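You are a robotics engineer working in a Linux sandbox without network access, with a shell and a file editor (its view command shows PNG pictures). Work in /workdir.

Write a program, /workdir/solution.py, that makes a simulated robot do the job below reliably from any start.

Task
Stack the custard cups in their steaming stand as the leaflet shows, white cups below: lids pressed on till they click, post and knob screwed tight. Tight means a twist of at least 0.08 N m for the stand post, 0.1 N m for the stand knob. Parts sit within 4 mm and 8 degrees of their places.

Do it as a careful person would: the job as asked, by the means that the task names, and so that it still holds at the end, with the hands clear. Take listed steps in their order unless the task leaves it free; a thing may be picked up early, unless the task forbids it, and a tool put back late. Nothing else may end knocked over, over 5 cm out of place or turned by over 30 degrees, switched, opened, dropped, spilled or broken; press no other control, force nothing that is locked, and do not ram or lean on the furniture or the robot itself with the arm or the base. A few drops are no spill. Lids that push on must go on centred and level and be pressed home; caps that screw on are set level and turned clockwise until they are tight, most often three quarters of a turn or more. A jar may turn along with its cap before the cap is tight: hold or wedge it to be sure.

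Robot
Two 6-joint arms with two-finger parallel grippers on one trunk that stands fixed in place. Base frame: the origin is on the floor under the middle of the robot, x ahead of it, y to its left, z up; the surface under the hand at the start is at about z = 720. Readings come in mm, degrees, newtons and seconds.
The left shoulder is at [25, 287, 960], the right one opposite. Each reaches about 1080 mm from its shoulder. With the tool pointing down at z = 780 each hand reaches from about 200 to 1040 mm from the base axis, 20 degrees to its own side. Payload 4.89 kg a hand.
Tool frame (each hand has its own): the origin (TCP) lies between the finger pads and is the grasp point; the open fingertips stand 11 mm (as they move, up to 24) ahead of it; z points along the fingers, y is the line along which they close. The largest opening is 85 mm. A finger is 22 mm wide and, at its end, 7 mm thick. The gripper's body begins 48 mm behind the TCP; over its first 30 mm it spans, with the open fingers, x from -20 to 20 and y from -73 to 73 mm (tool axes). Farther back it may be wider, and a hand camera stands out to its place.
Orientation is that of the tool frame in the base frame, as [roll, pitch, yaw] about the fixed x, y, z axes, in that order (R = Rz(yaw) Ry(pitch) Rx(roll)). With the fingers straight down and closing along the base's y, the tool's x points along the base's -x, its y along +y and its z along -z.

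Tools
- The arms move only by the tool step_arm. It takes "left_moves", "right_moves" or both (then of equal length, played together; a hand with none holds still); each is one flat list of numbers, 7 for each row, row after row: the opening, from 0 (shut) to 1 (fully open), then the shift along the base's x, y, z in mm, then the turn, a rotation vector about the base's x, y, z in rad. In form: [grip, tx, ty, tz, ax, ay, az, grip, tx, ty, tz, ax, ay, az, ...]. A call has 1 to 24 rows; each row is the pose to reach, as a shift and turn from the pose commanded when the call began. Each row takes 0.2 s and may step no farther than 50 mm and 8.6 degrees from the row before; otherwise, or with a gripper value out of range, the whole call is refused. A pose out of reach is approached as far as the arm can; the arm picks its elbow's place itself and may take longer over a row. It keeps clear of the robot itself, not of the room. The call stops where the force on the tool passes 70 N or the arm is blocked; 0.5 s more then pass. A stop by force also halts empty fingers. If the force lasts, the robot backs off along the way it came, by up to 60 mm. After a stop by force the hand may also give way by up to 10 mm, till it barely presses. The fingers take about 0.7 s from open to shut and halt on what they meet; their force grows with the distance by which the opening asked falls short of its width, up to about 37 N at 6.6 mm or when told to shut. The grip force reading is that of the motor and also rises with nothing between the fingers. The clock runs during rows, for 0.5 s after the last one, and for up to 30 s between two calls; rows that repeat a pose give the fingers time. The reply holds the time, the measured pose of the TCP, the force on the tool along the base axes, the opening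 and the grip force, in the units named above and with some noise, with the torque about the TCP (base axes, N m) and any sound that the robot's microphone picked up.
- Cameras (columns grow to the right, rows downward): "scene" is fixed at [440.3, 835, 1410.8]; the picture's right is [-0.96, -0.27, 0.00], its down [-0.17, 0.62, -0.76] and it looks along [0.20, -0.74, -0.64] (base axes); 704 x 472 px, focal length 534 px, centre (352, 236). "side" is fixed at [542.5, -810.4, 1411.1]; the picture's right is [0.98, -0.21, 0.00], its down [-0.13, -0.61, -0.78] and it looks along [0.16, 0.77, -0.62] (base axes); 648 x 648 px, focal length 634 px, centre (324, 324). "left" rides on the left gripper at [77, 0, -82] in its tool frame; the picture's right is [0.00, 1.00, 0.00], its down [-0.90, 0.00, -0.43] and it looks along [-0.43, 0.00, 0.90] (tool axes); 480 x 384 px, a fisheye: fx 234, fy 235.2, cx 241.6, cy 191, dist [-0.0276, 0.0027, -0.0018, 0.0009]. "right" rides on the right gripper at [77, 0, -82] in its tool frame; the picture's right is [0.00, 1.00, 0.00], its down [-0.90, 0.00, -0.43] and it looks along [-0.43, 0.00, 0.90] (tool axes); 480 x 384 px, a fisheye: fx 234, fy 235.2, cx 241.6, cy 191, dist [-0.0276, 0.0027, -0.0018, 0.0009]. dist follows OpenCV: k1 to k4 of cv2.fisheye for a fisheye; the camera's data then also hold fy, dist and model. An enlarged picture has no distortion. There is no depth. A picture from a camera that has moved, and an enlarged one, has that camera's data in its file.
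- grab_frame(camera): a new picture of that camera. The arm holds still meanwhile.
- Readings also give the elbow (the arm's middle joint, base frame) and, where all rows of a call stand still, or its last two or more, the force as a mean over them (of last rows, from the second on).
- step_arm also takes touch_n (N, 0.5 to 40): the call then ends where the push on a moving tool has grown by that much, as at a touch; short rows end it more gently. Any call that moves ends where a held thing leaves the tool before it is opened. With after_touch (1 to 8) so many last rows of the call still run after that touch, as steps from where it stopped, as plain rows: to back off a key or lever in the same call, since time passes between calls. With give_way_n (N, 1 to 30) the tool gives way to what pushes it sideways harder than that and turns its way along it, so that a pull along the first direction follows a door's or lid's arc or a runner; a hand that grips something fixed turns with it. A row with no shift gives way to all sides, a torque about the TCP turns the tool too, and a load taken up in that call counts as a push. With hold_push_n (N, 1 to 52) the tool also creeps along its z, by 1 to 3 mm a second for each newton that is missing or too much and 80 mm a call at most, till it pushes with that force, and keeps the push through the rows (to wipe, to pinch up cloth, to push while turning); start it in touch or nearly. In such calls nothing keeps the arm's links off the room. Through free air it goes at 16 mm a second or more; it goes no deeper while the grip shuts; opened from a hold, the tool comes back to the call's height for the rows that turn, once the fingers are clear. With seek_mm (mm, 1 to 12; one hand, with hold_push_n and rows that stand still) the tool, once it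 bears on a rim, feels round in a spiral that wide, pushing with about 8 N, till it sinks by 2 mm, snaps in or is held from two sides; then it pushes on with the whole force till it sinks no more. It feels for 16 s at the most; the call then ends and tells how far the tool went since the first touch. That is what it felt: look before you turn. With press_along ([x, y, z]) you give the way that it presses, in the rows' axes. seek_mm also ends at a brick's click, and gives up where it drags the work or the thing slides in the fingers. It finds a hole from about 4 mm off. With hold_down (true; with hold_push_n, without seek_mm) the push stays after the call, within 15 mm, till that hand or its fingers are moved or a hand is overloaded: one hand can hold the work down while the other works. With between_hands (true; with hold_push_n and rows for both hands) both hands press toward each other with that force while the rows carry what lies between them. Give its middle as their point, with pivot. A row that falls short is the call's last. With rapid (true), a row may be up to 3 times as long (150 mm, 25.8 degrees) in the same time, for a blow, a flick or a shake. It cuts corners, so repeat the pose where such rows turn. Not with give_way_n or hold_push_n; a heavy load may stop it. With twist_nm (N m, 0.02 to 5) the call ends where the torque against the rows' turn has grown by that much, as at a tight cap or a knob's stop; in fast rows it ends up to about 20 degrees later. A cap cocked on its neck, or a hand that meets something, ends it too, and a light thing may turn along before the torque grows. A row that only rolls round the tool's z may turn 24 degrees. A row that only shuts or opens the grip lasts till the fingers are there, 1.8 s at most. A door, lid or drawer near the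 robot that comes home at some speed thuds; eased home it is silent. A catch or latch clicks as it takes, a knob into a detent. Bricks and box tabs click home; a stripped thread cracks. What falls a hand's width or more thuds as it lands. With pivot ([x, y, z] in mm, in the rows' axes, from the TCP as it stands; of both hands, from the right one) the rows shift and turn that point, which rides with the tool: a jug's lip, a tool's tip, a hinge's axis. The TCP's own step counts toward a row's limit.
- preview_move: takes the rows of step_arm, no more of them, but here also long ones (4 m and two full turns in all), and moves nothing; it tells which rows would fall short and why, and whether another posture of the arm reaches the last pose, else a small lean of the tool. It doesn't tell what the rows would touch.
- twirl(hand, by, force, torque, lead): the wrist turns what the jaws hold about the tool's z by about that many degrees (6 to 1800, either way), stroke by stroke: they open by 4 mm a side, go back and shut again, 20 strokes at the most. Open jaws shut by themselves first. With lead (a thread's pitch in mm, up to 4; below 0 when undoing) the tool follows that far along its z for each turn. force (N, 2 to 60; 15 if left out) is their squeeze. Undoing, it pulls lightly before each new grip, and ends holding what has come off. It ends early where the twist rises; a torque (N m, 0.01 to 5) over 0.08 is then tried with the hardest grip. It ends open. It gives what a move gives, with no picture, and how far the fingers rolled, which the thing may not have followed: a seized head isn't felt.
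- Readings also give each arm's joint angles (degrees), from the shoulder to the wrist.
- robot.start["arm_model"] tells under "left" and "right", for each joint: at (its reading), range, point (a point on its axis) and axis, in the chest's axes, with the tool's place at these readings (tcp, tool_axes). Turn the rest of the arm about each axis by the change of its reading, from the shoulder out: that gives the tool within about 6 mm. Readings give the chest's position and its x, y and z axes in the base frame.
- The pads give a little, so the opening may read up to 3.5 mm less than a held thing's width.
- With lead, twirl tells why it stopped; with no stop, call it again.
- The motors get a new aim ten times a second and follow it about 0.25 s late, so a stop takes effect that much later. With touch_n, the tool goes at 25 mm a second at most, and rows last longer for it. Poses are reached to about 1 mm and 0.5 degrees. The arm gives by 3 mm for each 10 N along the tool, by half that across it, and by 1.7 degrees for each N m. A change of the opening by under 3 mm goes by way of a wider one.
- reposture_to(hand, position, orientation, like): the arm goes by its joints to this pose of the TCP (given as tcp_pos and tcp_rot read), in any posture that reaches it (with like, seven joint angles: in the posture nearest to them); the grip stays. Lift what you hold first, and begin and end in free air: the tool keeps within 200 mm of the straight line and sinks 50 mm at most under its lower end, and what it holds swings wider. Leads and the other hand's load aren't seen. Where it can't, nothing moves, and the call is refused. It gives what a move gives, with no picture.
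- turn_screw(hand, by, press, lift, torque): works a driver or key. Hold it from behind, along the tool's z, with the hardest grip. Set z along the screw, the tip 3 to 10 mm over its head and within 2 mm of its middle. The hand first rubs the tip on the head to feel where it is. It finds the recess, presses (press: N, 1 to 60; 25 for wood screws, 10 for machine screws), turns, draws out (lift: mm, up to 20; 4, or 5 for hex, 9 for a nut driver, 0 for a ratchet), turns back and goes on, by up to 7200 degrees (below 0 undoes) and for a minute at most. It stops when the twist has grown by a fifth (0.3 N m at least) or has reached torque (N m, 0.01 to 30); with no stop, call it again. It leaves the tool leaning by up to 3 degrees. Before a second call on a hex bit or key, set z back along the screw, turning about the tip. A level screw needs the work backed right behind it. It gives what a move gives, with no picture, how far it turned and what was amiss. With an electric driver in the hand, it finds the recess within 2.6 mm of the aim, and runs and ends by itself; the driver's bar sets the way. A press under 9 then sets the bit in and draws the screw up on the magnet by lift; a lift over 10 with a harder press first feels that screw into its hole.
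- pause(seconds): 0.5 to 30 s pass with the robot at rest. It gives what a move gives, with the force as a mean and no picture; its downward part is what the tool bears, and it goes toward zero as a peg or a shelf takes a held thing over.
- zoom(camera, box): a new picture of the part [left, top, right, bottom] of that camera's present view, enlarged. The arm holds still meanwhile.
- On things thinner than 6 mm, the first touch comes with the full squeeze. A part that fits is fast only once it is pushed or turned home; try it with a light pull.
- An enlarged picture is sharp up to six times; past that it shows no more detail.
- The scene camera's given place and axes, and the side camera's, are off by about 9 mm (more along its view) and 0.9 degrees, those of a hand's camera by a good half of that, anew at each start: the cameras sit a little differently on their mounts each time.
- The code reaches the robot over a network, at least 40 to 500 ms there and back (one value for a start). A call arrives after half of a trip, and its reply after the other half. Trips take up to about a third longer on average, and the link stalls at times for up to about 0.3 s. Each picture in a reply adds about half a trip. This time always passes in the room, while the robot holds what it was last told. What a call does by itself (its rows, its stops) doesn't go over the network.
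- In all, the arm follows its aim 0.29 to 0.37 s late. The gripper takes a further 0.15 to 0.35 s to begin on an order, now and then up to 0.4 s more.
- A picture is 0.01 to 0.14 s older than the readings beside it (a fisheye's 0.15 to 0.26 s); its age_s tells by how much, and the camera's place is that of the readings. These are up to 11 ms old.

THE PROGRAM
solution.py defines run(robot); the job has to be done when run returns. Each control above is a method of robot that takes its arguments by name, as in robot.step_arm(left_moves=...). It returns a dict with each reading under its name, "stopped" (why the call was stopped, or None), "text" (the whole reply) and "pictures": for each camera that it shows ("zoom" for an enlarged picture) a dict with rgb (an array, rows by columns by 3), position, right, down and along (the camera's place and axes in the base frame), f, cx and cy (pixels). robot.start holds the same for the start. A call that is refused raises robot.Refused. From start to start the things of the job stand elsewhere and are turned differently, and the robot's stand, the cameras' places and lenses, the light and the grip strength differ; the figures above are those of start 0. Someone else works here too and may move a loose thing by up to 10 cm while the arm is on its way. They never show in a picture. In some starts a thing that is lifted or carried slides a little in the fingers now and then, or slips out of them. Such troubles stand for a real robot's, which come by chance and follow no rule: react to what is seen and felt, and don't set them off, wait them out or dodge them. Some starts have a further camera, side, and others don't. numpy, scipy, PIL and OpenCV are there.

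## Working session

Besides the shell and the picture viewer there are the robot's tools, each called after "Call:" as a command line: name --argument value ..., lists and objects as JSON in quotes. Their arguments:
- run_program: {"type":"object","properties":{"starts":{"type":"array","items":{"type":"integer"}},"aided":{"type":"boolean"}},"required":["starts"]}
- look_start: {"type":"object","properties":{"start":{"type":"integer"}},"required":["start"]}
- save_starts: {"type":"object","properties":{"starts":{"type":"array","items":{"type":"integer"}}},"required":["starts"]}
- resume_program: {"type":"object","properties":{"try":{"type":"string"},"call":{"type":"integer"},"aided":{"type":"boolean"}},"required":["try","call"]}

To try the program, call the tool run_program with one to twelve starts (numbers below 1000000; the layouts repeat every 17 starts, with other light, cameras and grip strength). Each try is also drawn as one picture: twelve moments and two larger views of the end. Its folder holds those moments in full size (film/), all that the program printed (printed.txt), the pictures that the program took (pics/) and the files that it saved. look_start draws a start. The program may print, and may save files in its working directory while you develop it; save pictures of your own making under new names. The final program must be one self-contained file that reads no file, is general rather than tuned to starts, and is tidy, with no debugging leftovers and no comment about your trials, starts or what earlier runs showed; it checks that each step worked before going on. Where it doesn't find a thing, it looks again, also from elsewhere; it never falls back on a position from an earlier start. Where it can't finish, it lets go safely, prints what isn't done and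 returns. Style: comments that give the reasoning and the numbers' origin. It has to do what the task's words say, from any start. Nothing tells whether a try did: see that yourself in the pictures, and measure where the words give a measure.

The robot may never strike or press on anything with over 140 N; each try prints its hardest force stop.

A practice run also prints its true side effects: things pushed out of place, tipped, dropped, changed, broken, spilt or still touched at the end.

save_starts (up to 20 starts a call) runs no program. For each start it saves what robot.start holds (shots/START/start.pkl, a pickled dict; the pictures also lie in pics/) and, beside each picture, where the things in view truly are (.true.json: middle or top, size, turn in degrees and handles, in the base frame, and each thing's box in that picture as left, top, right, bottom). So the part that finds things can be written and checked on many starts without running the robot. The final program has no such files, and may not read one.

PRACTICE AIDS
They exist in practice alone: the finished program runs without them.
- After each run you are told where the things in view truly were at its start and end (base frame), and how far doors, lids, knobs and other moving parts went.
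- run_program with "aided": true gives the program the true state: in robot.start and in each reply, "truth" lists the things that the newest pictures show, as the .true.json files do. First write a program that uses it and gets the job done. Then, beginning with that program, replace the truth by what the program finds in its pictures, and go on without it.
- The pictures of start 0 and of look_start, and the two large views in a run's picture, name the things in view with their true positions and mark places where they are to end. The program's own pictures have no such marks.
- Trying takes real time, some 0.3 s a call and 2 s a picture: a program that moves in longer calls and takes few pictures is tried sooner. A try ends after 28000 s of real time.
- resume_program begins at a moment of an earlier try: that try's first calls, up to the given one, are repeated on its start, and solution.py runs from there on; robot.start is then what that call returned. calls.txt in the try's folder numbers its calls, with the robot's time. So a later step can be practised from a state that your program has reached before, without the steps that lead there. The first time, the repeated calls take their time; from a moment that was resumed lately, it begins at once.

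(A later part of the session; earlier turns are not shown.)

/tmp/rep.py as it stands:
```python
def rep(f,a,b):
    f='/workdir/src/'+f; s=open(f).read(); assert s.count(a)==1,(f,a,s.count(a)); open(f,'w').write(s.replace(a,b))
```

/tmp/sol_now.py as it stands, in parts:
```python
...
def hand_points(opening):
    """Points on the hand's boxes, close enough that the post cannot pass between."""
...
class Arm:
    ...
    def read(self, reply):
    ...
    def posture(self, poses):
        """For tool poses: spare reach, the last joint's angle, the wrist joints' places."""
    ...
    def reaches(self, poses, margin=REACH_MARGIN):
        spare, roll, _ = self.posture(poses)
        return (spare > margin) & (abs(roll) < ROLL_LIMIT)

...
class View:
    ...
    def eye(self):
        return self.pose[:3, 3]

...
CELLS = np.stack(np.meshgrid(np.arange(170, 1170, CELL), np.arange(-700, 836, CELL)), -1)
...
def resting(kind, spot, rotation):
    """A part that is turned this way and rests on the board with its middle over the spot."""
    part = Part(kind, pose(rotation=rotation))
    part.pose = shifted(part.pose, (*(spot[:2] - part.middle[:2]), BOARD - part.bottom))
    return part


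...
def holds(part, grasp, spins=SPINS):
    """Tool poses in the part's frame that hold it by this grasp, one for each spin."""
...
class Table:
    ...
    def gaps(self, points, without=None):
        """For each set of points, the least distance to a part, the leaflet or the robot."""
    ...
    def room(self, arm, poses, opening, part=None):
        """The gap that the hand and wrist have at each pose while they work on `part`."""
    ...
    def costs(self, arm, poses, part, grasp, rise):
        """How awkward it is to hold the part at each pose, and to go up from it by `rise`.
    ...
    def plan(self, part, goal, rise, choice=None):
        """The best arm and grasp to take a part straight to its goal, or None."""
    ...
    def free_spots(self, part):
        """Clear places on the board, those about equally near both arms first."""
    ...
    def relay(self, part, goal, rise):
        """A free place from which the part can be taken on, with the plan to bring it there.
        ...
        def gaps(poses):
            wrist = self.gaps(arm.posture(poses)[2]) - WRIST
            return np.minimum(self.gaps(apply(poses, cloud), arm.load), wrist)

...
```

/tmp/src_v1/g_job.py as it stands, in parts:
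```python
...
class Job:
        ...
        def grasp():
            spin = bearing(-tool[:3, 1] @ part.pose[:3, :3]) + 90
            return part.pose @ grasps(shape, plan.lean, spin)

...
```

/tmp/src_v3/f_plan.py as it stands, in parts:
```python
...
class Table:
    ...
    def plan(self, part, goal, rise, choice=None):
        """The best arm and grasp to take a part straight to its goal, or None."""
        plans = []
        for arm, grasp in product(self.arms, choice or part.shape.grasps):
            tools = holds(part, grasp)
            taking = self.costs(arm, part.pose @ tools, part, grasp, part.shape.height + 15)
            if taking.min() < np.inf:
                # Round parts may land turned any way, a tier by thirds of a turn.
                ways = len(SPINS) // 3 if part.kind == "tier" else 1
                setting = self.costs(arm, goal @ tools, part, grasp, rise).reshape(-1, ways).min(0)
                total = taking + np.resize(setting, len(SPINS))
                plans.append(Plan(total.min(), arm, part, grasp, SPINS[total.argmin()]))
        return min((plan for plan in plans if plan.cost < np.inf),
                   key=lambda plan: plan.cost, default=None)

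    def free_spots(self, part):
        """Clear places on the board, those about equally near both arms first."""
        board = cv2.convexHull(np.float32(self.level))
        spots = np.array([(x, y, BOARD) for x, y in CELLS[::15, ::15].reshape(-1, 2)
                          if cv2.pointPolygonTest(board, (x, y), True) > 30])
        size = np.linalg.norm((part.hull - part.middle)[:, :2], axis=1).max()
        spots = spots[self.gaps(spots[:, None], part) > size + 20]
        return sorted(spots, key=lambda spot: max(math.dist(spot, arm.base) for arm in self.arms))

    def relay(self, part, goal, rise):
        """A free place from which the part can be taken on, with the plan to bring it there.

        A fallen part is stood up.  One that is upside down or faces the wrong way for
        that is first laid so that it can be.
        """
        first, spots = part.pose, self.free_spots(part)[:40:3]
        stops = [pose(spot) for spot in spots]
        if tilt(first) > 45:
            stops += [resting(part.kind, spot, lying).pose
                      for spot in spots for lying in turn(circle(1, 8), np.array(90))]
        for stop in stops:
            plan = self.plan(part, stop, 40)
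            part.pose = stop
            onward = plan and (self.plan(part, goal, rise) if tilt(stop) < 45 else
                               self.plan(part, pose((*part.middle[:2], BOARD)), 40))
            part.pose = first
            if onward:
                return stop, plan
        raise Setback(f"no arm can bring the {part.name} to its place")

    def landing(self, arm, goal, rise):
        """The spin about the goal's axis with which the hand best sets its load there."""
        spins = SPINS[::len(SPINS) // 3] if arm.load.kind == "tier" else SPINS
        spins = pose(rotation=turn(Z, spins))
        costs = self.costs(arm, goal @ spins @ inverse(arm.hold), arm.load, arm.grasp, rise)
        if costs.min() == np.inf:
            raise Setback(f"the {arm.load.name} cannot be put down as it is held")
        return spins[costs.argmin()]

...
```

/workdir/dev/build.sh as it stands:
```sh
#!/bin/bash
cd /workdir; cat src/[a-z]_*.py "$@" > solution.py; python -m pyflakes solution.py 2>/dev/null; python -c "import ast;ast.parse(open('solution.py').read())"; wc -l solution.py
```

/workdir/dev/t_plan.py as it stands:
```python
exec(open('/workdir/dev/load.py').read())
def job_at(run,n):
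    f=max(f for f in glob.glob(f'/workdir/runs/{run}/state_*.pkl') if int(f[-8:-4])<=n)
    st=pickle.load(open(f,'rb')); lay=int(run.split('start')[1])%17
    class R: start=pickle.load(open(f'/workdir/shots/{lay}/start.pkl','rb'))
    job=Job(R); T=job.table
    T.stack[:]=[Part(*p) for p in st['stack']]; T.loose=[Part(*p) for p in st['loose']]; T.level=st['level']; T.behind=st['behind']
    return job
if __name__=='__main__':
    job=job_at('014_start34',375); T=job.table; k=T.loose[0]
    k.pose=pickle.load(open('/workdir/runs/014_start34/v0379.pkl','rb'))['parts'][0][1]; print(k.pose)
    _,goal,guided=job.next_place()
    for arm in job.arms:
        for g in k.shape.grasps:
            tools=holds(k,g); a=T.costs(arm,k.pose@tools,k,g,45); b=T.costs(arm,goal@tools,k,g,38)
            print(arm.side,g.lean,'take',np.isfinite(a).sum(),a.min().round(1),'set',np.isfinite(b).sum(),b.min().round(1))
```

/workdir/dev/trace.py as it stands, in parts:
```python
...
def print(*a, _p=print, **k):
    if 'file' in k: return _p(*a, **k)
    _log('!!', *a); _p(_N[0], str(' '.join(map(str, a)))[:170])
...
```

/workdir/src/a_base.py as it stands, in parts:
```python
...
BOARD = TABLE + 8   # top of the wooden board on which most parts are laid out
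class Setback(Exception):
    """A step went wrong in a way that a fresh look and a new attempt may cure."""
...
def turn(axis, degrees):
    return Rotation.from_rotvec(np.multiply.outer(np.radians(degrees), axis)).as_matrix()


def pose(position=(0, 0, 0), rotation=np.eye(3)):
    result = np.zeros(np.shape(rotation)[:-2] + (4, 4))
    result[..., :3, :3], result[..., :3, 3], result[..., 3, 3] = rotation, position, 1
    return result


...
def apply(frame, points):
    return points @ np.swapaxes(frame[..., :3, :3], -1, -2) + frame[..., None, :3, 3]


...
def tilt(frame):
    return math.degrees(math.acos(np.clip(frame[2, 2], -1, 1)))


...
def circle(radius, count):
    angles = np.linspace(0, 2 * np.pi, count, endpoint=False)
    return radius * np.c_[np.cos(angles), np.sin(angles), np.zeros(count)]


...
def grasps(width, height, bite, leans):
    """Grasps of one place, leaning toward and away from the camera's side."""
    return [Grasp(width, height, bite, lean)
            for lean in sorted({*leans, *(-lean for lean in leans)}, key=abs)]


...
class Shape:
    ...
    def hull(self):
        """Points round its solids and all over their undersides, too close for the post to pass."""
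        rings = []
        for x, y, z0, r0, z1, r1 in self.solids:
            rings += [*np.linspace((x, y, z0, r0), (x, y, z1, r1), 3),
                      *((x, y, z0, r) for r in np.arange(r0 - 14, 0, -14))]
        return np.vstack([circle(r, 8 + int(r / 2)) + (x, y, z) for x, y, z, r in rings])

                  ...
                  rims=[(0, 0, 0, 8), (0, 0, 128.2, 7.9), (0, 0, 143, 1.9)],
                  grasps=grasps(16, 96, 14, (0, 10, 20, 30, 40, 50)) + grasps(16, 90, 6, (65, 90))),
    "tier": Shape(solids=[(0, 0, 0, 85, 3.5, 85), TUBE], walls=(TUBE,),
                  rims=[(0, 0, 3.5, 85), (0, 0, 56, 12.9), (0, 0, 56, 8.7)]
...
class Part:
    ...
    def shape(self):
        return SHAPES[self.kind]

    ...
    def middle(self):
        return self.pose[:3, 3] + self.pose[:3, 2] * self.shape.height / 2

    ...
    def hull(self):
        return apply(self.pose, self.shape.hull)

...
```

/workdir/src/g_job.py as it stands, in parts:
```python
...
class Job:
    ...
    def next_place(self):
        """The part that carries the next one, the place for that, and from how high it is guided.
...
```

```bash
cd /workdir; cat > dev/t_post.py <<'EOF'
exec(open('/workdir/dev/t_plan.py').read().split("if __name__")[0])
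rng=np.random.default_rng(1)
for run in ('017_start112','017_start107','017_start103','017_start108'):
    job=job_at(run,65 if run[-3:] in('112',) else 67 if run[-3:]=='103' else 45); T=job.table; post=next(p for p in T.loose if p.kind=='post'); home=post.pose[:3,3].copy()
    _,goal,guided=job.next_place(); out=[]
    while len(out)<14:
        h=rng.uniform(0,360); spot=home+turn(Z,h)@X*rng.uniform(40,110)+rng.normal(0,25,3)*(1,1,0)
        post.pose=resting('post',spot,turn(Z,h)@turn(Y,90)).pose
        if T.gaps(post.hull,post)<1: continue
        p=T.plan(post,goal,guided+25); s=f'{p.arm.side[0]}{p.grasp.lean}' if p else None
        if not p:
            try: stop,p=T.relay(post,goal,guided+25); s=f'R{tilt(stop):.0f}:{p.grasp.lean}'
            except Setback: s=f'FAIL{post.middle[:2].round()}h{h:.0f}gap{T.gaps(post.hull,post):.0f}'
        out.append(s)
    print(run,home,*out,flush=True)
EOF
timeout 550 python dev/t_post.py
```

```text
017_start112 [ 967.27 -179.78  728.  ] l-65 r65 r65 FAIL[ 944. -251.]h261gap19 FAIL[1001. -157.]h14gap25 FAIL[1014. -269.]h307gap25 FAIL[ 998. -244.]h283gap15 FAIL[1028. -290.]h308gap20 FAIL[1005. -138.]h77gap7 r65 FAIL[ 991. -214.]h297gap9 FAIL[ 994. -125.]h64gap10 FAIL[1034. -163.]h38gap3 FAIL[ 873. -121.]h155gap26
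017_start107 [ 917.72 -230.19  728.  ] r-65 l-50 r65 r65 r-50 l-50 FAIL[ 875. -296.]h250gap24 FAIL[ 947. -225.]h350gap9 r50 FAIL[1012. -286.]h10gap15 FAIL[ 950. -291.]h310gap25 r-65 r-50 FAIL[1000. -308.]h343gap16
017_start103 [ 866.76 -230.62  728.  ] FAIL[ 934. -241.]h8gap77 r65 FAIL[ 910. -194.]h56gap7 l-65 r65 r65 FAIL[ 871. -230.]h59gap37 FAIL[ 931. -232.]h341gap58 FAIL[ 793. -292.]h207gap25 FAIL[ 843. -178.]h139gap2 FAIL[ 983. -274.]h341gap118 FAIL[ 930. -223.]h21gap69 FAIL[ 909. -301.]h297gap103 FAIL[ 759. -203.]h175gap4
017_start108 [ 567.27 -180.38  728.  ] r30 r40 l-65 FAIL[ 481. -139.]h172gap8 r40 l-65 l-65 FAIL[ 485. -177.]h200gap32 r40 r30 r30 r30 r30 r30
```

```bash
cd /workdir; cat > /tmp/t.py <<'EOF'
exec(open('/workdir/dev/t_plan.py').read().split("if __name__")[0])
job=job_at('017_start103',67); T=job.table; k=next(p for p in T.loose if p.kind=='post')
k.pose=resting('post',np.array([934,-241.]),turn(Z,8)@turn(Y,90)).pose; _,goal,guided=job.next_place()
for arm in job.arms[1:]:
  for g in k.shape.grasps[-6:]:
    tools=holds(k,g); a=T.costs(arm,k.pose@tools,k,g,k.shape.height+15); a2=T.costs(arm,k.pose@tools,k,g,45); b=T.costs(arm,goal@tools,k,g,38);  c=T.costs(arm,pose((700,-150,BOARD))@tools,k,g,38)
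    print(arm.side,g.lean,'take',np.isfinite(a).sum(),np.isfinite(a2).sum(),'set',np.isfinite(b).sum(),np.isfinite(c).sum(), 'reach',arm.reaches(goal@tools).sum(), T.room(arm,goal@tools,32,k).max())
print(len(T.free_spots(k)))
EOF
python /tmp/t.py
```

```text
right -50 take 0 0 set 11 28 reach 12 70.6917508238206
right 50 take 0 0 set 14 30 reach 15 63.770363483934815
right 65 take 0 0 set 11 16 reach 11 50.67752522337668
right -65 take 0 0 set 6 12 reach 6 64.89693566474575
right 90 take 0 0 set 0 0 reach 8 10.100000000000023
right -90 take 0 0 set 0 2 reach 0 24.049001152655535
0
```

```bash
cd /workdir; cat >> /tmp/t.py <<'EOF'
arm=job.arms[1]
for g in k.shape.grasps[-4:]:
    P=k.pose@holds(k,g); i=P[:,2,2].argmin(); print(g.lean,P[i,:3,3],P[i,:3,2],P[i,:3,0],arm.posture(P[i])[:2],T.room(arm,P[i][None],32,k), apply(P[i],hand_points(32))[:,2].min(), k.bottom)
EOF
python /tmp/t.py | tail -4
```

```text
65 [ 966.36 -236.45  756.03] [-0.42 -0.06 -0.91] [-0.9  -0.13  0.42] (array(-112.32), np.float64(3.9778499200666593)) [36.38] 730.3343477247105 728.0
-65 [ 966.36 -236.45  756.03] [-0.42 -0.06 -0.91] [ 0.9   0.13 -0.42] (array(-112.32), np.float64(-176.02215007993334)) [36.38] 730.3343477247105 728.0
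90 [ 957.27 -237.73  754.15] [ 0.  0. -1.] [-0.99 -0.14  0.  ] (array(10.32), np.float64(4.926383742071499)) [42.82] 730.9206008561821 728.0
-90 [ 957.27 -237.73  754.15] [ 0. -0. -1.] [ 0.99  0.14 -0.  ] (array(10.32), np.float64(-175.0736162579285)) [42.82] 730.9206008561821 728.0
```

```bash
cd /workdir; python - <<'EOF'
import sys; sys.path.insert(0,'/tmp')
from rep import rep
s=open('src/f_plan.py').read()
a=s.index('    def free_spots('); b=s.index('    def landing(')
s=s[:a]+'''    def free_places(self, part, rotation):
        """Clear places on the board for the part turned this way; those near both arms first."""
        board = cv2.convexHull(np.float32(self.level))
        spots = [spot for spot in CELLS[::15, ::15].reshape(-1, 2)
                 if cv2.pointPolygonTest(board, spot, True) > 15]
        spots.sort(key=lambda spot: max(math.dist(spot, arm.base[:2]) for arm in self.arms))
        stops = (resting(part.kind, spot, rotation) for spot in spots)
        return [stop.pose for stop in stops if self.gaps(stop.hull, part) > 20]

    def relay(self, part, goal, rise):
        """A free place from which the part can be taken on, with the plan to bring it there.

        A fallen part is stood up.  One that is upside down or faces the wrong way for
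        that is first laid so that it can be.
        """
        first = part.pose
        lying = turn(circle(1, 8), np.array(90)) if tilt(first) > 45 else []
        for rotation in (np.eye(3), *lying):
            places = self.free_places(part, rotation)
            for stop in places[::1 + len(places) // 12]:
                plan = self.plan(part, stop, 40)
                part.pose = stop
                onward = plan and (self.plan(part, goal, rise) or
                                   tilt(stop) > 45 and self.plan(part, pose(stop[:3, 3]), 40))
                part.pose = first
                if onward:
                    return stop, plan
        raise Setback(f"no arm can bring the {part.name} to its place")

'''+s[b:]
open('src/f_plan.py','w').write(s)
rep('f_plan.py','''            taking = self.costs(arm, part.pose @ tools, part, grasp, part.shape.height + 15)
''','''            taking = self.costs(arm, part.pose @ tools, part, grasp, np.ptp(part.hull[:, 2]) + 15)
''')
rep('a_base.py','''                  grasps=grasps(16, 96, 14, (0, 10, 20, 30, 40, 50)) + grasps(16, 90, 6, (65, 90))),''',
'''                  grasps=grasps(16, 96, 14, (0, 10, 20, 30, 40, 50))
                  + grasps(16, 85, 6, (65, 80, 110, 130))),''')
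rep('f_plan.py','''self.plan(part, pose(stop[:3, 3]), 40))''','''self.plan(part, upright, 40))''')
rep('f_plan.py','''                part.pose = stop
                onward =''','''                part.pose = stop
                upright = pose((*part.middle[:2], BOARD))
                onward =''')
EOF
timeout 570 python dev/t_post.py
```

```text
017_start112 [ 967.27 -179.78  728.  ] l-65 r65 r65 FAIL[ 944. -251.]h261gap19 FAIL[1001. -157.]h14gap25 FAIL[1014. -269.]h307gap25 FAIL[ 998. -244.]h283gap15 FAIL[1028. -290.]h308gap20 FAIL[1005. -138.]h77gap7 r65 FAIL[ 991. -214.]h297gap9 FAIL[ 994. -125.]h64gap10 FAIL[1034. -163.]h38gap3 R0:-80
017_start107 [ 917.72 -230.19  728.  ] r-65 l-50 r65 r65 r-50 l-50 FAIL[ 875. -296.]h250gap24 FAIL[ 947. -225.]h350gap9 r50 R90:110 FAIL[ 950. -291.]h310gap25 r-65 r-50 R90:110
017_start103 [ 866.76 -230.62  728.  ] R90:110 r65 R90:110 l-65 r50 r65 R0:-80 R90:110 FAIL[ 793. -292.]h207gap25 R90:110 R90:110 R90:110 r65 FAIL[ 759. -203.]h175gap4
017_start108 [ 567.27 -180.38  728.  ] r30 r40 l-80 FAIL[ 481. -139.]h172gap8 r40 l-80 FAIL[ 461. -175.]h202gap14 FAIL[ 485. -177.]h200gap32 r40 r30 r30 r30 r30 r30
```

```bash
cd /workdir; dev/build.sh dev/trace.py; (python dev/mock.py 0 1 2 3 4 5 6 7 > /tmp/mk1.txt 2>&1 & python dev/mock.py 8 9 10 11 12 13 14 15 16 > /tmp/mk2.txt 2>&1; wait); cut -c1-75,165- /tmp/mk1.txt /tmp/mk2.txt
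```

```text
1870 solution.py
Setback with 1 parts stacked: the post is stuck
Setback with 1 parts stacked: the post is stuck
Setback with 1 parts stacked: the post is stuck
Setback with 1 parts stacked: the post is stuck
Setback with 1 parts stacked: the post is stuck
Not done: stack the post, stack the tier, stack the white cup, stack the whw lid, stack the tier, stack the brown cup, stack the brown cup, stack the brown cup, stack the teal lid, stack the teal lid, stack the teal lid, stack the cover, stack the knob
0 stack 1 t 197 calls 105 high 210 cpu 3 po:r10/2 po:r10/2 po:r10/2 po:r10/
Setback with 1 parts stacked: the post is stuck
Setback with 1 parts stacked: the post is stuck
Setback with 1 parts stacked: the post is stuck
Setback with 1 parts stacked: the post is stuck
Setback with 1 parts stacked: the post is stuck
Not done: stack the post, stack the tier, stack the white cup, stack the whw lid, stack the tier, stack the brown cup, stack the brown cup, stack the brown cup, stack the teal lid, stack the teal lid, stack the teal lid, stack the cover, stack the knob
1 stack 1 t 196 calls 105 high 210 cpu 3 po:r20/4 po:r20/4 po:r20/4 po:r20/
Setback with 1 parts stacked: the post is stuck
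Setback with 1 parts stacked: the post is stuck
Setback with 1 parts stacked: the post is stuck
Setback with 1 parts stacked: the post is stuck
Setback with 1 parts stacked: the post is stuck
Not done: stack the post, stack the tier, stack the white cup, stack the whw lid, stack the tier, stack the brown cup, stack the brown cup, stack the brown cup, stack the teal lid, stack the teal lid, stack the teal lid, stack the cover, stack the knob
2 stack 1 t 212 calls 114 high 210 cpu 3 fo:l10/2 po:r10/3 po:r10/3 po:r10/
Setback with 1 parts stacked: the post is stuck
Setback with 1 parts stacked: the post is stuck
Setback with 1 parts stacked: the post is stuck
Setback with 1 parts stacked: the post is stuck
Setback with 1 parts stacked: the post is stuck
Not done: stack the post, stack the tier, stack the white cup, stack the whw lid, stack the tier, stack the brown cup, stack the brown cup, stack the brown cup, stack the teal lid, stack the teal lid, stack the teal lid, stack the cover, stack the knob
3 stack 1 t 196 calls 105 high 210 cpu 3 po:r20/4 po:r20/5 po:r20/4 po:r20/
Setback with 1 parts stacked: the post is stuck
Setback with 1 parts stacked: the post is stuck
Setback with 1 parts stacked: the post is stuck
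Setback with 1 parts stacked: the post is stuck
Setback with 1 parts stacked: the post is stuck
Not done: stack the post, stack the tier, stack the white cup, stack the whw lid, stack the tier, stack the brown cup, stack the brown cup, stack the brown cup, stack the teal lid, stack the teal lid, stack the teal lid, stack the cover, stack the knob
4 stack 1 t 217 calls 116 high 209 cpu 3 fo:l10/2 po:r30/6 po:r30/6 po:r30/
Setback with 1 parts stacked: the post is stuck
Setback with 1 parts stacked: the post is stuck
Setback with 1 parts stacked: the post is stuck
Setback with 1 parts stacked: the post is stuck
Setback with 1 parts stacked: the post is stuck
Not done: stack the post, stack the tier, stack the white cup, stack the whw lid, stack the tier, stack the brown cup, stack the brown cup, stack the brown cup, stack the teal lid, stack the teal lid, stack the teal lid, stack the cover, stack the knob
5 stack 1 t 198 calls 105 high 210 cpu 2 po:r30/6 po:r30/6 po:r30/6 po:r30/
Setback with 1 parts stacked: the post is stuck
Setback with 1 parts stacked: the post is stuck
Setback with 1 parts stacked: the post is stuck
Setback with 1 parts stacked: the post is stuck
Setback with 1 parts stacked: the post is stuck
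Not done: stack the post, stack the tier, stack the white cup, stack the whw lid, stack the tier, stack the brown cup, stack the brown cup, stack the brown cup, stack the teal lid, stack the teal lid, stack the teal lid, stack the cover, stack the knob
6 stack 1 t 228 calls 114 high 209 cpu 5 po:l0/0 po:r0/0 po:l0/0 po:r0/0 po
Setback with 1 parts stacked: the post is stuck
Setback with 1 parts stacked: the post is stuck
Setback with 1 parts stacked: the post is stuck
Setback with 1 parts stacked: the post is stuck
Setback with 1 parts stacked: the post is stuck
Not done: stack the post, stack the tier, stack the white cup, stack the whw lid, stack the tier, stack the brown cup, stack the brown cup, stack the brown cup, stack the teal lid, stack the teal lid, stack the teal lid, stack the cover, stack the knob
7 stack 1 t 217 calls 115 high 209 cpu 2 fo:l10/2 po:r40/9 po:r40/9 po:r40/
Setback with 1 parts stacked: the post is stuck
Setback with 1 parts stacked: the post is stuck
Setback with 1 parts stacked: the post is stuck
Setback with 1 parts stacked: the post is stuck
Setback with 1 parts stacked: the post is stuck
Not done: stack the post, stack the tier, stack the white cup, stack the whw lid, stack the tier, stack the brown cup, stack the brown cup, stack the brown cup, stack the teal lid, stack the teal lid, stack the teal lid, stack the cover, stack the knob
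9 stack 1 t 219 calls 115 high 210 cpu 3 fo:l0/1 po:r40/11 po:r40/11 po:r40
Setback with 1 parts stacked: the post is stuck
Setback with 1 parts stacked: the post is stuck
Setback with 1 parts stacked: the post is stuck
Setback with 1 parts stacked: the post is stuck
Setback with 1 parts stacked: the post is stuck
Not done: stack the post, stack the tier, stack the white cup, stack the whw lid, stack the tier, stack the brown cup, stack the brown cup, stack the brown cup, stack the teal lid, stack the teal lid, stack the teal lid, stack the cover, stack the knob
10 stack 1 t 220 calls 116 high 209 cpu 3 fo:l0/1 po:r40/9 po:r40/10 po:r40
Setback with 1 parts stacked: the post is stuck
Setback with 1 parts stacked: the post is stuck
Setback with 1 parts stacked: the post is stuck
Setback with 1 parts stacked: the post is stuck
Setback with 1 parts stacked: the post is stuck
Not done: stack the post, stack the tier, stack the white cup, stack the whw lid, stack the tier, stack the brown cup, stack the brown cup, stack the brown cup, stack the teal lid, stack the teal lid, stack the teal lid, stack the cover, stack the knob
12 stack 1 t 201 calls 105 high 210 cpu 3 po:r40/8 po:r40/8 po:r40/8 po:r40
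Setback with 1 parts stacked: the post is stuck
Setback with 1 parts stacked: the post is stuck
Setback with 1 parts stacked: the post is stuck
Setback with 1 parts stacked: the post is stuck
Setback with 1 parts stacked: the post is stuck
Not done: stack the post, stack the tier, stack the white cup, stack the whw lid, stack the tier, stack the brown cup, stack the brown cup, stack the brown cup, stack the teal lid, stack the teal lid, stack the teal lid, stack the cover, stack the knob
13 stack 1 t 197 calls 105 high 210 cpu 3 po:r10/2 po:r10/2 po:r10/2 po:r10
Setback with 1 parts stacked: the post is stuck
Setback with 1 parts stacked: the post is stuck
Setback with 1 parts stacked: the post is stuck
Setback with 1 parts stacked: the post is stuck
Setback with 1 parts stacked: the post is stuck
Not done: stack the post, stack the tier, stack the white cup, stack the whw lid, stack the tier, stack the brown cup, stack the brown cup, stack the brown cup, stack the teal lid, stack the teal lid, stack the teal lid, stack the cover, stack the knob
14 stack 1 t 195 calls 105 high 210 cpu 3 po:r10/2 po:r10/2 po:r10/2 po:r10
Setback with 1 parts stacked: the post is stuck
Setback with 1 parts stacked: the post is stuck
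Setback with 1 parts stacked: the post is stuck
Setback with 1 parts stacked: the post is stuck
Setback with 1 parts stacked: the post is stuck
Not done: stack the post, stack the tier, stack the white cup, stack the whw lid, stack the tier, stack the brown cup, stack the brown cup, stack the brown cup, stack the teal lid, stack the teal lid, stack the teal lid, stack the cover, stack the knob
16 stack 1 t 203 calls 108 high 209 cpu 3 po:r20/4 po:r20/4 po:r20/4 po:r20
```

```bash
cd /workdir; ls; wc -l src/*.py; cat dev/mock.py
```

```text
dev
pics
runs
shots
solution.py
src
start0
  218 src/a_base.py
  201 src/b_arm.py
  119 src/c_view.py
  157 src/d_fit.py
  318 src/e_find.py
  211 src/f_plan.py
  562 src/g_job.py
 1786 total
# kinematic mock: tests flow and planning, not vision or physics
exec(open('/workdir/dev/load.py').read())
import traceback
LAY=pickle.load(open('/workdir/dev/layouts.pkl','rb'))
class Refused(Exception): pass
class Mock:
    Refused=Refused
    def __init__(s,n):
        s.start=pickle.load(open(f'/workdir/shots/{n}/start.pkl','rb')); s.state={k:v for k,v in s.start.items()}; s.t=0; s.calls=0; s.pics=0; s.notes=[]; s.high=0
    def reply(s,stopped=None,text=''): s.calls+=1; return dict(s.state,stopped=stopped,text=text,heard=text)
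    def step_arm(s,**k):
        side='left' if 'left_moves' in k else 'right'; arm=[a for a in s.job.arms if a.side==side][0]
        rows=np.array(k[side+'_moves']).reshape(-1,7); assert len(rows)<=24 and 0<=rows[:,0].min() and rows[:,0].max()<=1
        P0=arm.pose; last=P0
        for r in rows:
            P=pose(P0[:3,3]+r[1:4],Rotation.from_rotvec(r[4:]).as_matrix()@P0[:3,:3]); d=math.dist(P[:3,3],last[:3,3])
            assert d<=50 and np.degrees(Rotation.from_matrix(P[:3,:3]@last[:3,:3].T).magnitude())<8.6
            sp,roll,_=arm.posture(P)
            if (sp<0 or abs(roll)>174) and s.calls>2: s.notes.append(f'reach{len(s.job.stack)}:{sp:.0f},{roll:.0f}')
            s.t+=max(.2,d/25 if 'touch_n' in k else 0); last=P
        s.t+=0.8; stopped=None; o=rows[-1,0]*85
        if 'touch_n' in k and arm.load: last=shifted(last,Z*(4 if apart(last,s.job.stack[0].pose)<100 else 12)); stopped='as was asked'
        for p in s.job.table.parts:
          for g in p.shape.grasps:
            if math.dist((p.pose@(0,0,g.height,1))[:3],last[:3,3])<30 and abs(o-max(0,g.width-8))<.3: o=g.width
        if arm.load: o=arm.grasp.width; s.high=max(s.high,(last@arm.hold)[2,3]-BOARD if apart(last,s.job.stack[0].pose)>250 and len(s.job.stack)>0 else 0)
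        s.state.update({side+'_tcp_pos':last[:3,3],side+'_tcp_rot':Rotation.from_matrix(last[:3,:3]).as_euler('xyz',degrees=True),side+'_opening':o})
        return s.reply(stopped,'snap' if k.get('hold_push_n',0)>11 else '')
    def zoom(s,camera,box): s.pics+=1; return dict(s.reply(),pictures={'zoom':s.start['pictures'][camera]})
    def twirl(s,**k): s.t+=85; return s.reply('the twist rose')
def fit(*a,**k): return 0.4
def locate(p,*a,**k): p.quality=0.4; return 0.4
def seek(p,*a): return Part(p.kind,p.pose,'',0.4)
def hand_eye(*a): return 0.2
def ground_part(*a): pass
def find_parts(views,known,kinds):
    if views[0].arm is None: return [Part(*p) for p in LAY[N] if p[0] in kinds]
    return [p for p in WORLD if p not in known]
_ci=Job.close_in
def ci(self,plan): part=plan.part; LOG.append(f"{part.kind[:2]}:{plan.arm.side[0]}{plan.grasp.lean}/{plan.cost:.0f}"); return _ci(self,plan)
Job.close_in=ci
for N in (map(int,sys.argv[1:]) if sys.argv[1:] else sorted(LAY)):
    if N not in LAY: continue
    WORLD=[Part(*p) for p in LAY[N]]; LOG=[]; r=Mock(N); r.job=Job(r); t0=time.time()
    try: r.job.work()
    except Exception: print(traceback.format_exc()[-400:])
    print(N,'stack',len(r.job.stack),'t',round(r.t),'calls',r.calls,'high',round(r.high),'cpu',round(time.time()-t0),' '.join(LOG),sorted(set(r.notes))[:6],flush=True)
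```

```bash
cd /workdir; cat src/a_*.py src/b_*.py
```

```text
"""Stack six custard cups in their steaming stand, in the order of the leaflet.

Every part is round, so each is described by a few circles and walls, and is
located by laying that outline over the edges in the hand cameras' pictures.
A part is looked at before it is taken and again in the fingers before it is
set down; each step is then checked by touch, sound or a further picture.

Lengths are in mm, angles in degrees, forces in N and torques in N m.  Poses
are 4 x 4 matrices in the base frame unless they say otherwise.
"""
import math
from contextlib import suppress
from dataclasses import dataclass
from functools import cached_property
from itertools import islice, product

import cv2
import numpy as np
from scipy.ndimage import gaussian_filter1d, maximum_filter, maximum_filter1d, minimum_filter
from scipy.optimize import least_squares
from scipy.signal import fftconvolve
from scipy.spatial.transform import Rotation

TABLE = 720.0       # height of the table, as the task gives it
BOARD = TABLE + 8   # top of the wooden board on which most parts are laid out


class Setback(Exception):
    """A step went wrong in a way that a fresh look and a new attempt may cure."""


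# ------------------------------------------------------------------ geometry

X, Y, Z = np.eye(3)
DOWN = np.diag([-1.0, 1.0, -1.0])   # fingers down, camera on the robot's side


def turn(axis, degrees):
    return Rotation.from_rotvec(np.multiply.outer(np.radians(degrees), axis)).as_matrix()


def pose(position=(0, 0, 0), rotation=np.eye(3)):
    result = np.zeros(np.shape(rotation)[:-2] + (4, 4))
    result[..., :3, :3], result[..., :3, 3], result[..., 3, 3] = rotation, position, 1
    return result


def shifted(frame, shift):
    result = frame.copy()
    result[..., :3, 3] += shift
    return result


def apply(frame, points):
    return points @ np.swapaxes(frame[..., :3, :3], -1, -2) + frame[..., None, :3, 3]


inverse = np.linalg.inv


def unit(vectors):
    return vectors / np.maximum(np.linalg.norm(vectors, axis=-1, keepdims=True), 1e-9)


def wrap(degrees, period=360):
    return (degrees + period / 2) % period - period / 2


def bearing(vector):
    return np.degrees(np.arctan2(vector[..., 1], vector[..., 0]))


def tilt(frame):
    return math.degrees(math.acos(np.clip(frame[2, 2], -1, 1)))


def apart(a, b):
    """Level distance between the origins of two poses."""
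    return math.dist(a[:2, 3], b[:2, 3])


def circle(radius, count):
    angles = np.linspace(0, 2 * np.pi, count, endpoint=False)
    return radius * np.c_[np.cos(angles), np.sin(angles), np.zeros(count)]


# --------------------------------------------------------------------- parts

@dataclass
class Grasp:
    """A way to hold a part."""
    width: float    # of the part between the pads
    height: float   # of that place on the part
    bite: float     # how far the fingertips reach past it
    lean: float     # angle between the tool and the part's axis


def grasps(width, height, bite, leans):
    """Grasps of one place, leaning toward and away from the camera's side."""
    return [Grasp(width, height, bite, lean)
            for lean in sorted({*leans, *(-lean for lean in leans)}, key=abs)]


@dataclass
class Shape:
    """A part in its own frame: the origin under its middle, z up its axis.

    The sizes are measured on the parts, from calibrated close-ups.
    """
    solids: list        # cones (x, y, z0, r0, z1, r1) that fill and hide space
    rims: list          # circles (x, y, z, r) that show as edges
    grasps: list        # the usual one first; those that lean over 60 degrees turn it over
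    walls: tuple = ()   # cones whose sides show as edges
    backs: tuple = ()   # rounded rims (x, y, z, r, rounding), sharp only in silhouette
    flutes: float = 0   # share by which eight flutes make its widest radius swing

    @property
    def height(self):
        return max(solid[4] for solid in self.solids)

    @property
    def radius(self):
        return max(solid[5] for solid in self.solids)

    @cached_property
    def hull(self):
        """Points round its solids and all over their undersides, too close for the post to pass."""
        rings = []
        for x, y, z0, r0, z1, r1 in self.solids:
            rings += [*np.linspace((x, y, z0, r0), (x, y, z1, r1), 3),
                      *((x, y, z0, r) for r in np.arange(r0 - 14, 0, -14))]
        return np.vstack([circle(r, 8 + int(r / 2)) + (x, y, z) for x, y, z, r in rings])

    def spokes(self, radius, count):
        """Points round one of its circles, as shares of that circle's radius."""
        spokes = circle(1, count)
        if radius >= self.radius:
            spokes *= 1 + self.flutes * np.cos(8 * np.radians(bearing(spokes)))[:, None]
        return spokes


PLATE = 4.0                 # thickness of a tier's plate
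SEATS = circle(53.0, 3)     # middles of a tier's three rings
ROD, SPIGOT = (0, 0, 0, 8, 128, 8), (0, 0, 129, 3, 143, 3)
TUBE = (0, 0, PLATE, 13, 56, 13)
BOWL = (0, 0, 0, 23, 41, 26.2)
NECK = (0, 0, 0, 12, 18, 12)

SHAPES = {
    "foot": Shape(solids=[(0, 0, 10, 88, 14, 88), (0, 0, 14, 3, 28, 3)],
                  rims=[(0, 0, 14, 88)], walls=((0, 0, 17, 3, 28, 3),),
                  grasps=grasps(6, 24, 5, (0, 10, 20))),
    "post": Shape(solids=[ROD, SPIGOT], walls=(ROD, SPIGOT),
                  rims=[(0, 0, 0, 8), (0, 0, 128.2, 7.9), (0, 0, 143, 1.9)],
                  grasps=grasps(16, 96, 14, (0, 10, 20, 30, 40, 50))
                  + grasps(16, 85, 6, (65, 80, 110, 130))),
    "tier": Shape(solids=[(0, 0, 0, 85, 3.5, 85), TUBE], walls=(TUBE,),
                  rims=[(0, 0, 3.5, 85), (0, 0, 56, 12.9), (0, 0, 56, 8.7)]
                  + [(x, y, 11.6, r) for x, y, _ in SEATS for r in (24.6, 27.5)],
                  grasps=grasps(26, 44, 11, (0, 15, 30, 35, 40))),
    "cup": Shape(solids=[BOWL], walls=(BOWL,),
                 rims=[(0, 0, 0, 23), (0, 0, 41.5, 26.2), (0, 0, 42, 23.6)],
                 grasps=grasps(52, 35, 11, (0, 5, 10, 20, 30, 45)) + grasps(50, 21, 8, (90, 135))),
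    "lid": Shape(solids=[(0, 0, 0, 30, 10.4, 30)],
                 rims=[(0, 0, 0, 30)], backs=((0, 0, 11.3, 29.6, 0),),
                 grasps=grasps(60, 6, 4, (0, 5, 10, 15, 20))),
    "cover": Shape(solids=[(0, 0, 0, 82.5, 2.7, 82.5), (0, 0, 3, 14.9, 18, 14.9)],
                   rims=[(0, 0, 3.2, 78), (0, 0, 5.2, 81), (0, 0, 2.7, 83),
                         (0, 0, 18, 14.9), (0, 0, 18, 8.7)],
                   grasps=grasps(30, 12, 6, (0, 10, 20, 30))),
    "knob": Shape(solids=[NECK, (0, 0, 18, 17.5, 28.8, 17.5)], flutes=0.025,
                  rims=[(0, 0, 0, 12), (0, 0, 18, 17.95)], backs=((0, 0, 29.8, 17.95, 2.4),),
                  walls=(NECK, (0, 0, 18, 17.95, 27.4, 17.95)),
                  grasps=grasps(36, 24, 8, (0, 10, 20, 30, 45, 60, 90, 110, 135))),
}


@dataclass(eq=False)
class Part:
    kind: str
    pose: np.ndarray
    finish: str = ""
    quality: float = 0.0    # how well its outline matched the last pictures

    @property
    def shape(self):
        return SHAPES[self.kind]

    @property
    def name(self):
        return f"{self.finish} {self.kind}".strip()

    @property
    def middle(self):
        return self.pose[:3, 3] + self.pose[:3, 2] * self.shape.height / 2

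    @property
    def hull(self):
        return apply(self.pose, self.shape.hull)

    @property
    def bottom(self):
        return self.hull[:, 2].min()

    def columns(self):
        """Upright cylinders (x, y, radius, top) that cover it and all below it."""
        solids = self.shape.solids
        if self.kind == "tier":
            solids = solids + [(x, y, 0, 27.5, 12.5, 27.5) for x, y, _ in SEATS]
        slope = math.hypot(*self.pose[:2, 2])
        result = []
        for x, y, z0, r0, z1, r1 in solids:
            count = 1 + int((z1 - z0) * slope / 5)
            for share in np.linspace(1, 0, count):
                radius = r0 + (r1 - r0) * share
                p = self.pose @ (x, y, z0 + (z1 - z0) * share, 1)
                result.append((p[0], p[1], radius, p[2] + radius * slope))
        return result


# ---------------------------------------------------------------------- arms

WIDEST = 85.0
REACH_MARGIN = 8     # the arm model is good to about 6 mm
LONGEST_ROW = 48     # step_arm allows 50 mm
ROLL_LIMIT = 165     # the last joint ends at 175 degrees either way
# Where the hand camera is meant to sit in the tool frame; its axes are the columns.
MOUNT = pose((77, 0, -82), np.array([[0, 1, 0], [-0.9023, 0, -0.4311], [-0.4311, 0, 0.9023]]).T)


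def tip_depth(opening):
    """How far the fingertips stand ahead of the TCP: they swing on 57 mm links."""
    return 24.2 - 57 + math.sqrt(57 ** 2 - (opening / 2 - 5.5) ** 2)


def pointing(position, yaw=0, lean=0):
    """A tool pose with the fingers down, leaning away from the camera's side."""
    return pose(position, turn(Z, yaw) @ turn(Y, -lean) @ DOWN)


def hand_boxes(opening):
    """The hand as boxes (low corner, high corner) in the tool frame, measured on it."""
    half, tip = opening / 2, tip_depth(opening)
    finger = [((-11, half, tip - 6), (11, half + 7.5, tip)),
              ((-11, half, tip - 38), (11, half + 13, tip - 6)),
              ((-17, half + 1, tip - 56), (17, half + 32, tip - 38)),
              ((-19, half / 2 + 6, -92), (19, 63 + opening / 7, tip - 56))]
    mirrored = [((a[0], -b[1], a[2]), (b[0], -a[1], b[2])) for a, b in finger]
    return np.array(finger + mirrored + [
        ((-19, -42, -98), (19, 42, -48)),       # palm
        ((-38, -22, -200), (38, 22, -98)),      # round body, as two crossed boxes
        ((-22, -38, -200), (22, 38, -98)),
        ((-55, -17, -118), (-31, 17, -82)),     # box opposite the camera
        ((38, -6, -125), (64, 6, -100)),        # camera bracket
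        ((64, -14, -113), (98, 14, -80))])      # camera


def hand_points(opening):
    """Points on the hand's boxes, close enough that the post cannot pass between."""
    clouds = []
    for low, high in hand_boxes(opening):
        axes = [np.linspace(a, b, 2 + int((b - a) / step))
                for a, b, step in zip(low, high, (11, 11, 22))]
        grid = np.stack(np.meshgrid(*axes), -1).reshape(-1, 3)
        clouds.append(grid[((grid == low) | (grid == high)).any(1)])
    return np.vstack(clouds)


class Arm:
    """One arm with its hand, its camera and what it holds."""

    def __init__(self, robot, side):
        self.robot, self.side = robot, side
        self.lens = robot.start["pictures"][side]
        self.mount, self.calibrated = MOUNT, False
        self.load = None        # the part in the fingers
        self.grasp = None       # how that is held
        self.hold = None        # its pose in the tool frame
        self.source = None      # the tool pose at which it was taken
        self.clicked = False    # whether a lid was heard to snap on since this was last reset
        self.read(robot.start)
        self.grip = min(self.opening, WIDEST)

        model = robot.start["arm_model"][side]
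        points = np.array(model["point"]) + robot.start["chest position"]
        across = np.array(model["axis"][1])

        def link(a, b):
            return np.linalg.norm(np.cross(b - a, across))

        self.base = points[0]
        self.home = np.array([500, math.copysign(560, self.base[1]), 1080])     # out of the way
        self.length = link(points[1], points[3]) + link(points[3], points[4])
        self.offset = (points[5] - points[0]) @ across
        self.wrist = abs((points[6] - points[5]) @ model["axis"][5])
        self.hand = abs((np.subtract(model["tcp"], model["point"][5])) @ model["axis"][6])

    def read(self, reply):
        angles = Rotation.from_euler("xyz", reply[f"{self.side}_tcp_rot"], degrees=True)
        self.pose = self.aim = pose(reply[f"{self.side}_tcp_pos"], angles.as_matrix())
        self.opening = reply[f"{self.side}_opening"]
        self.force = np.array(reply.get(f"{self.side}_mean force", reply[f"{self.side}_ft_force"]))
        self.clicked |= "snap" in str(reply.get("heard"))
        if self.load:
            self.load.pose = self.pose @ self.hold
            # The pads give by up to 3.5 mm; fingers that are closer still hold nothing.
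            if self.opening < self.grasp.width - 5.5 or "left the tool" in str(reply["stopped"]):
                lost, self.load = self.load, None
                raise Setback(f"the {lost.name} slipped out of the fingers")
        return reply["stopped"]

    def cloud(self):
        """Points on the hand and its load, in the tool frame."""
        load = [apply(self.hold, self.load.shape.hull)] if self.load else []
        return np.vstack([hand_points(self.grip), *load])

    def posture(self, poses):
        """For tool poses: spare reach, the last joint's angle, the wrist joints' places."""
        z = poses[..., :3, 2]
        centre = poses[..., :3, 3] - self.hand * z
        out = centre - self.base
        distance = np.maximum(np.hypot(out[..., 0], out[..., 1]), abs(self.offset) + 1)
        azimuth = np.arctan2(out[..., 1], out[..., 0]) - np.arcsin(self.offset / distance)
        across = np.stack([-np.sin(azimuth), np.cos(azimuth), 0 * azimuth], -1)
        forward = unit(np.cross(z, across))
        inner = centre - self.wrist * forward
        outer = inner - self.offset * across
        spare = self.length - np.linalg.norm(outer - self.base, axis=-1)
        # Stay well off the wrist's singularity, off the arm's own base, where the elbow
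        # folds up, and off the other arm, which is this one's mirror image when at home.
        other = np.minimum(*(np.linalg.norm((centre - spot * (1, -1, 1))[..., :2], axis=-1)
                             for spot in (self.base, self.home)))
        sound = ((abs((z * across).sum(-1)) < 0.85) & (distance > 285)
                 & (spare < self.length - 160) & (other > 300))
        roll = np.degrees(np.arctan2(-(poses[..., :3, 1] * forward).sum(-1),
                                     -(poses[..., :3, 0] * forward).sum(-1)))
        return np.where(sound, spare, -1000), roll, np.stack([centre, inner, outer], -2)

    def reaches(self, poses, margin=REACH_MARGIN):
        spare, roll, _ = self.posture(poses)
        return (spare > margin) & (abs(roll) < ROLL_LIMIT)

    def drawn_in(self, goal, margin=REACH_MARGIN):
        """The pose, shifted toward or from the arm's base as little as it takes to reach it."""
        inward = unit((self.base - goal[:3, 3]) * (1, 1, 0))
        steps = np.outer(np.arange(0, 400, 4), (1, -1)).reshape(-1, 1)
        poses = pose(goal[:3, 3] + steps * inward, np.tile(goal[:3, :3], (len(steps), 1, 1)))
        return poses[np.argmax(self.posture(poses)[0] > margin)]

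    def between(self, start, goal, shares):
        """Poses on the way; the hand swivels the way round that its last joint allows."""
        swivel = wrap(bearing(goal[:3, 1]) - bearing(start[:3, 1]))
        roll = self.posture(goal)[1] - self.posture(start)[1]
        swivel += 360 * round((roll - swivel) / 360)
        rest = Rotation.from_matrix(turn(Z, -swivel) @ goal[:3, :3] @ start[:3, :3].T).as_rotvec()
        leaning = Rotation.from_rotvec(np.outer(shares, rest)).as_matrix()
        return pose(start[:3, 3] + np.outer(shares, goal[:3, 3] - start[:3, 3]),
                    turn(Z, swivel * shares) @ leaning @ start[:3, :3])

    def rows(self, start, goal, stride):
        """One pose for each row of step_arm, eased in and out."""
        trial = self.between(start, goal, np.linspace(0, 1, 9))[:, :3, :3]
        turns = Rotation.from_matrix(trial[1:] @ trial[:-1].transpose(0, 2, 1))
        angle = 8 * math.degrees(turns.magnitude().max())
        # A row may turn by 8.6 degrees.
        count = math.ceil(max(math.dist(start[:3, 3], goal[:3, 3]) / stride, angle / 8, 1))
        shares = np.arange(1, count + 1) / count
        if count > 1:
            shares = np.r_[0.35 / count, shares[:-1], 1 - 0.3 / count, 1]
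        return list(self.between(start, goal, shares))

    def move(self, *waypoints, opening=None, stride=LONGEST_ROW + 1, rest=1, **options):
        """Go through the waypoints; tells why the move was stopped, if it was."""
        if opening is not None:
            self.grip = np.clip(opening, 0, WIDEST)
        way = [self.aim, *(waypoints or [self.aim])]
        rows = [row for start, goal in zip(way, way[1:]) for row in self.rows(start, goal, stride)]
        rows += rows[-1:] * rest
        # 21 rows of 8 degrees keep a call's rotation vectors under half a turn.
        for batch in np.array_split(np.array(rows), math.ceil(len(rows) / 21)):
            turns = Rotation.from_matrix(batch[:, :3, :3] @ self.aim[:3, :3].T).as_rotvec()
            table = np.c_[np.full(len(batch), self.grip / WIDEST),
                          batch[:, :3, 3] - self.aim[:3, 3], turns]
            stopped = self.read(self.robot.step_arm(
                **{f"{self.side}_moves": table.ravel().tolist()}, **options))
            if stopped:
                return stopped
            # Rows count from the commanded pose, which is not reported.  The joints stick
            # and slip by about 1 mm round it, and a press leaves it up to 30 mm lower.
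            miss = (self.pose - batch[-1])[:3, 3]
            if "hold_push_n" not in options:
                if np.linalg.norm(miss * (1, 1, 0.2)) > 8:
                    return "it fell short of its goal"
                if np.linalg.norm(miss) < 3:
                    self.aim = shifted(self.pose, -0.7 * miss)
        return None

    def go(self, *waypoints, **options):
        """A move that nothing should stop."""
        stopped = self.move(*waypoints, **options)
        if stopped:
            raise Setback(f"the {self.side} arm was stopped: {stopped}")

    def picture(self, box):
        reply = self.robot.zoom(camera=self.side, box=[int(edge) for edge in box])
        return View(reply["pictures"]["zoom"], self)

    def look(self, parts, margin):
        """An enlarged picture of the hand camera that takes in the parts and a margin."""
        points = np.vstack([part.hull for part in parts])
        points = (points[:, None] + circle(margin, 4)).reshape(-1, 3)
        pixels = project(self.lens, apply(inverse(self.pose @ self.mount), points))
        size = np.array(self.lens["rgb"].shape[1::-1])
        # A box under a sixth of the picture's width would show no more detail.
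        least = size[0] / 6
        low, high = pixels.min(0).clip(0, size), pixels.max(0).clip(0, size)
        middle = ((low + high) / 2).clip(least / 2, size - least / 2)
        return self.picture([*np.minimum(low, middle - least / 2),
                             *np.maximum(high, middle + least / 2)])
```

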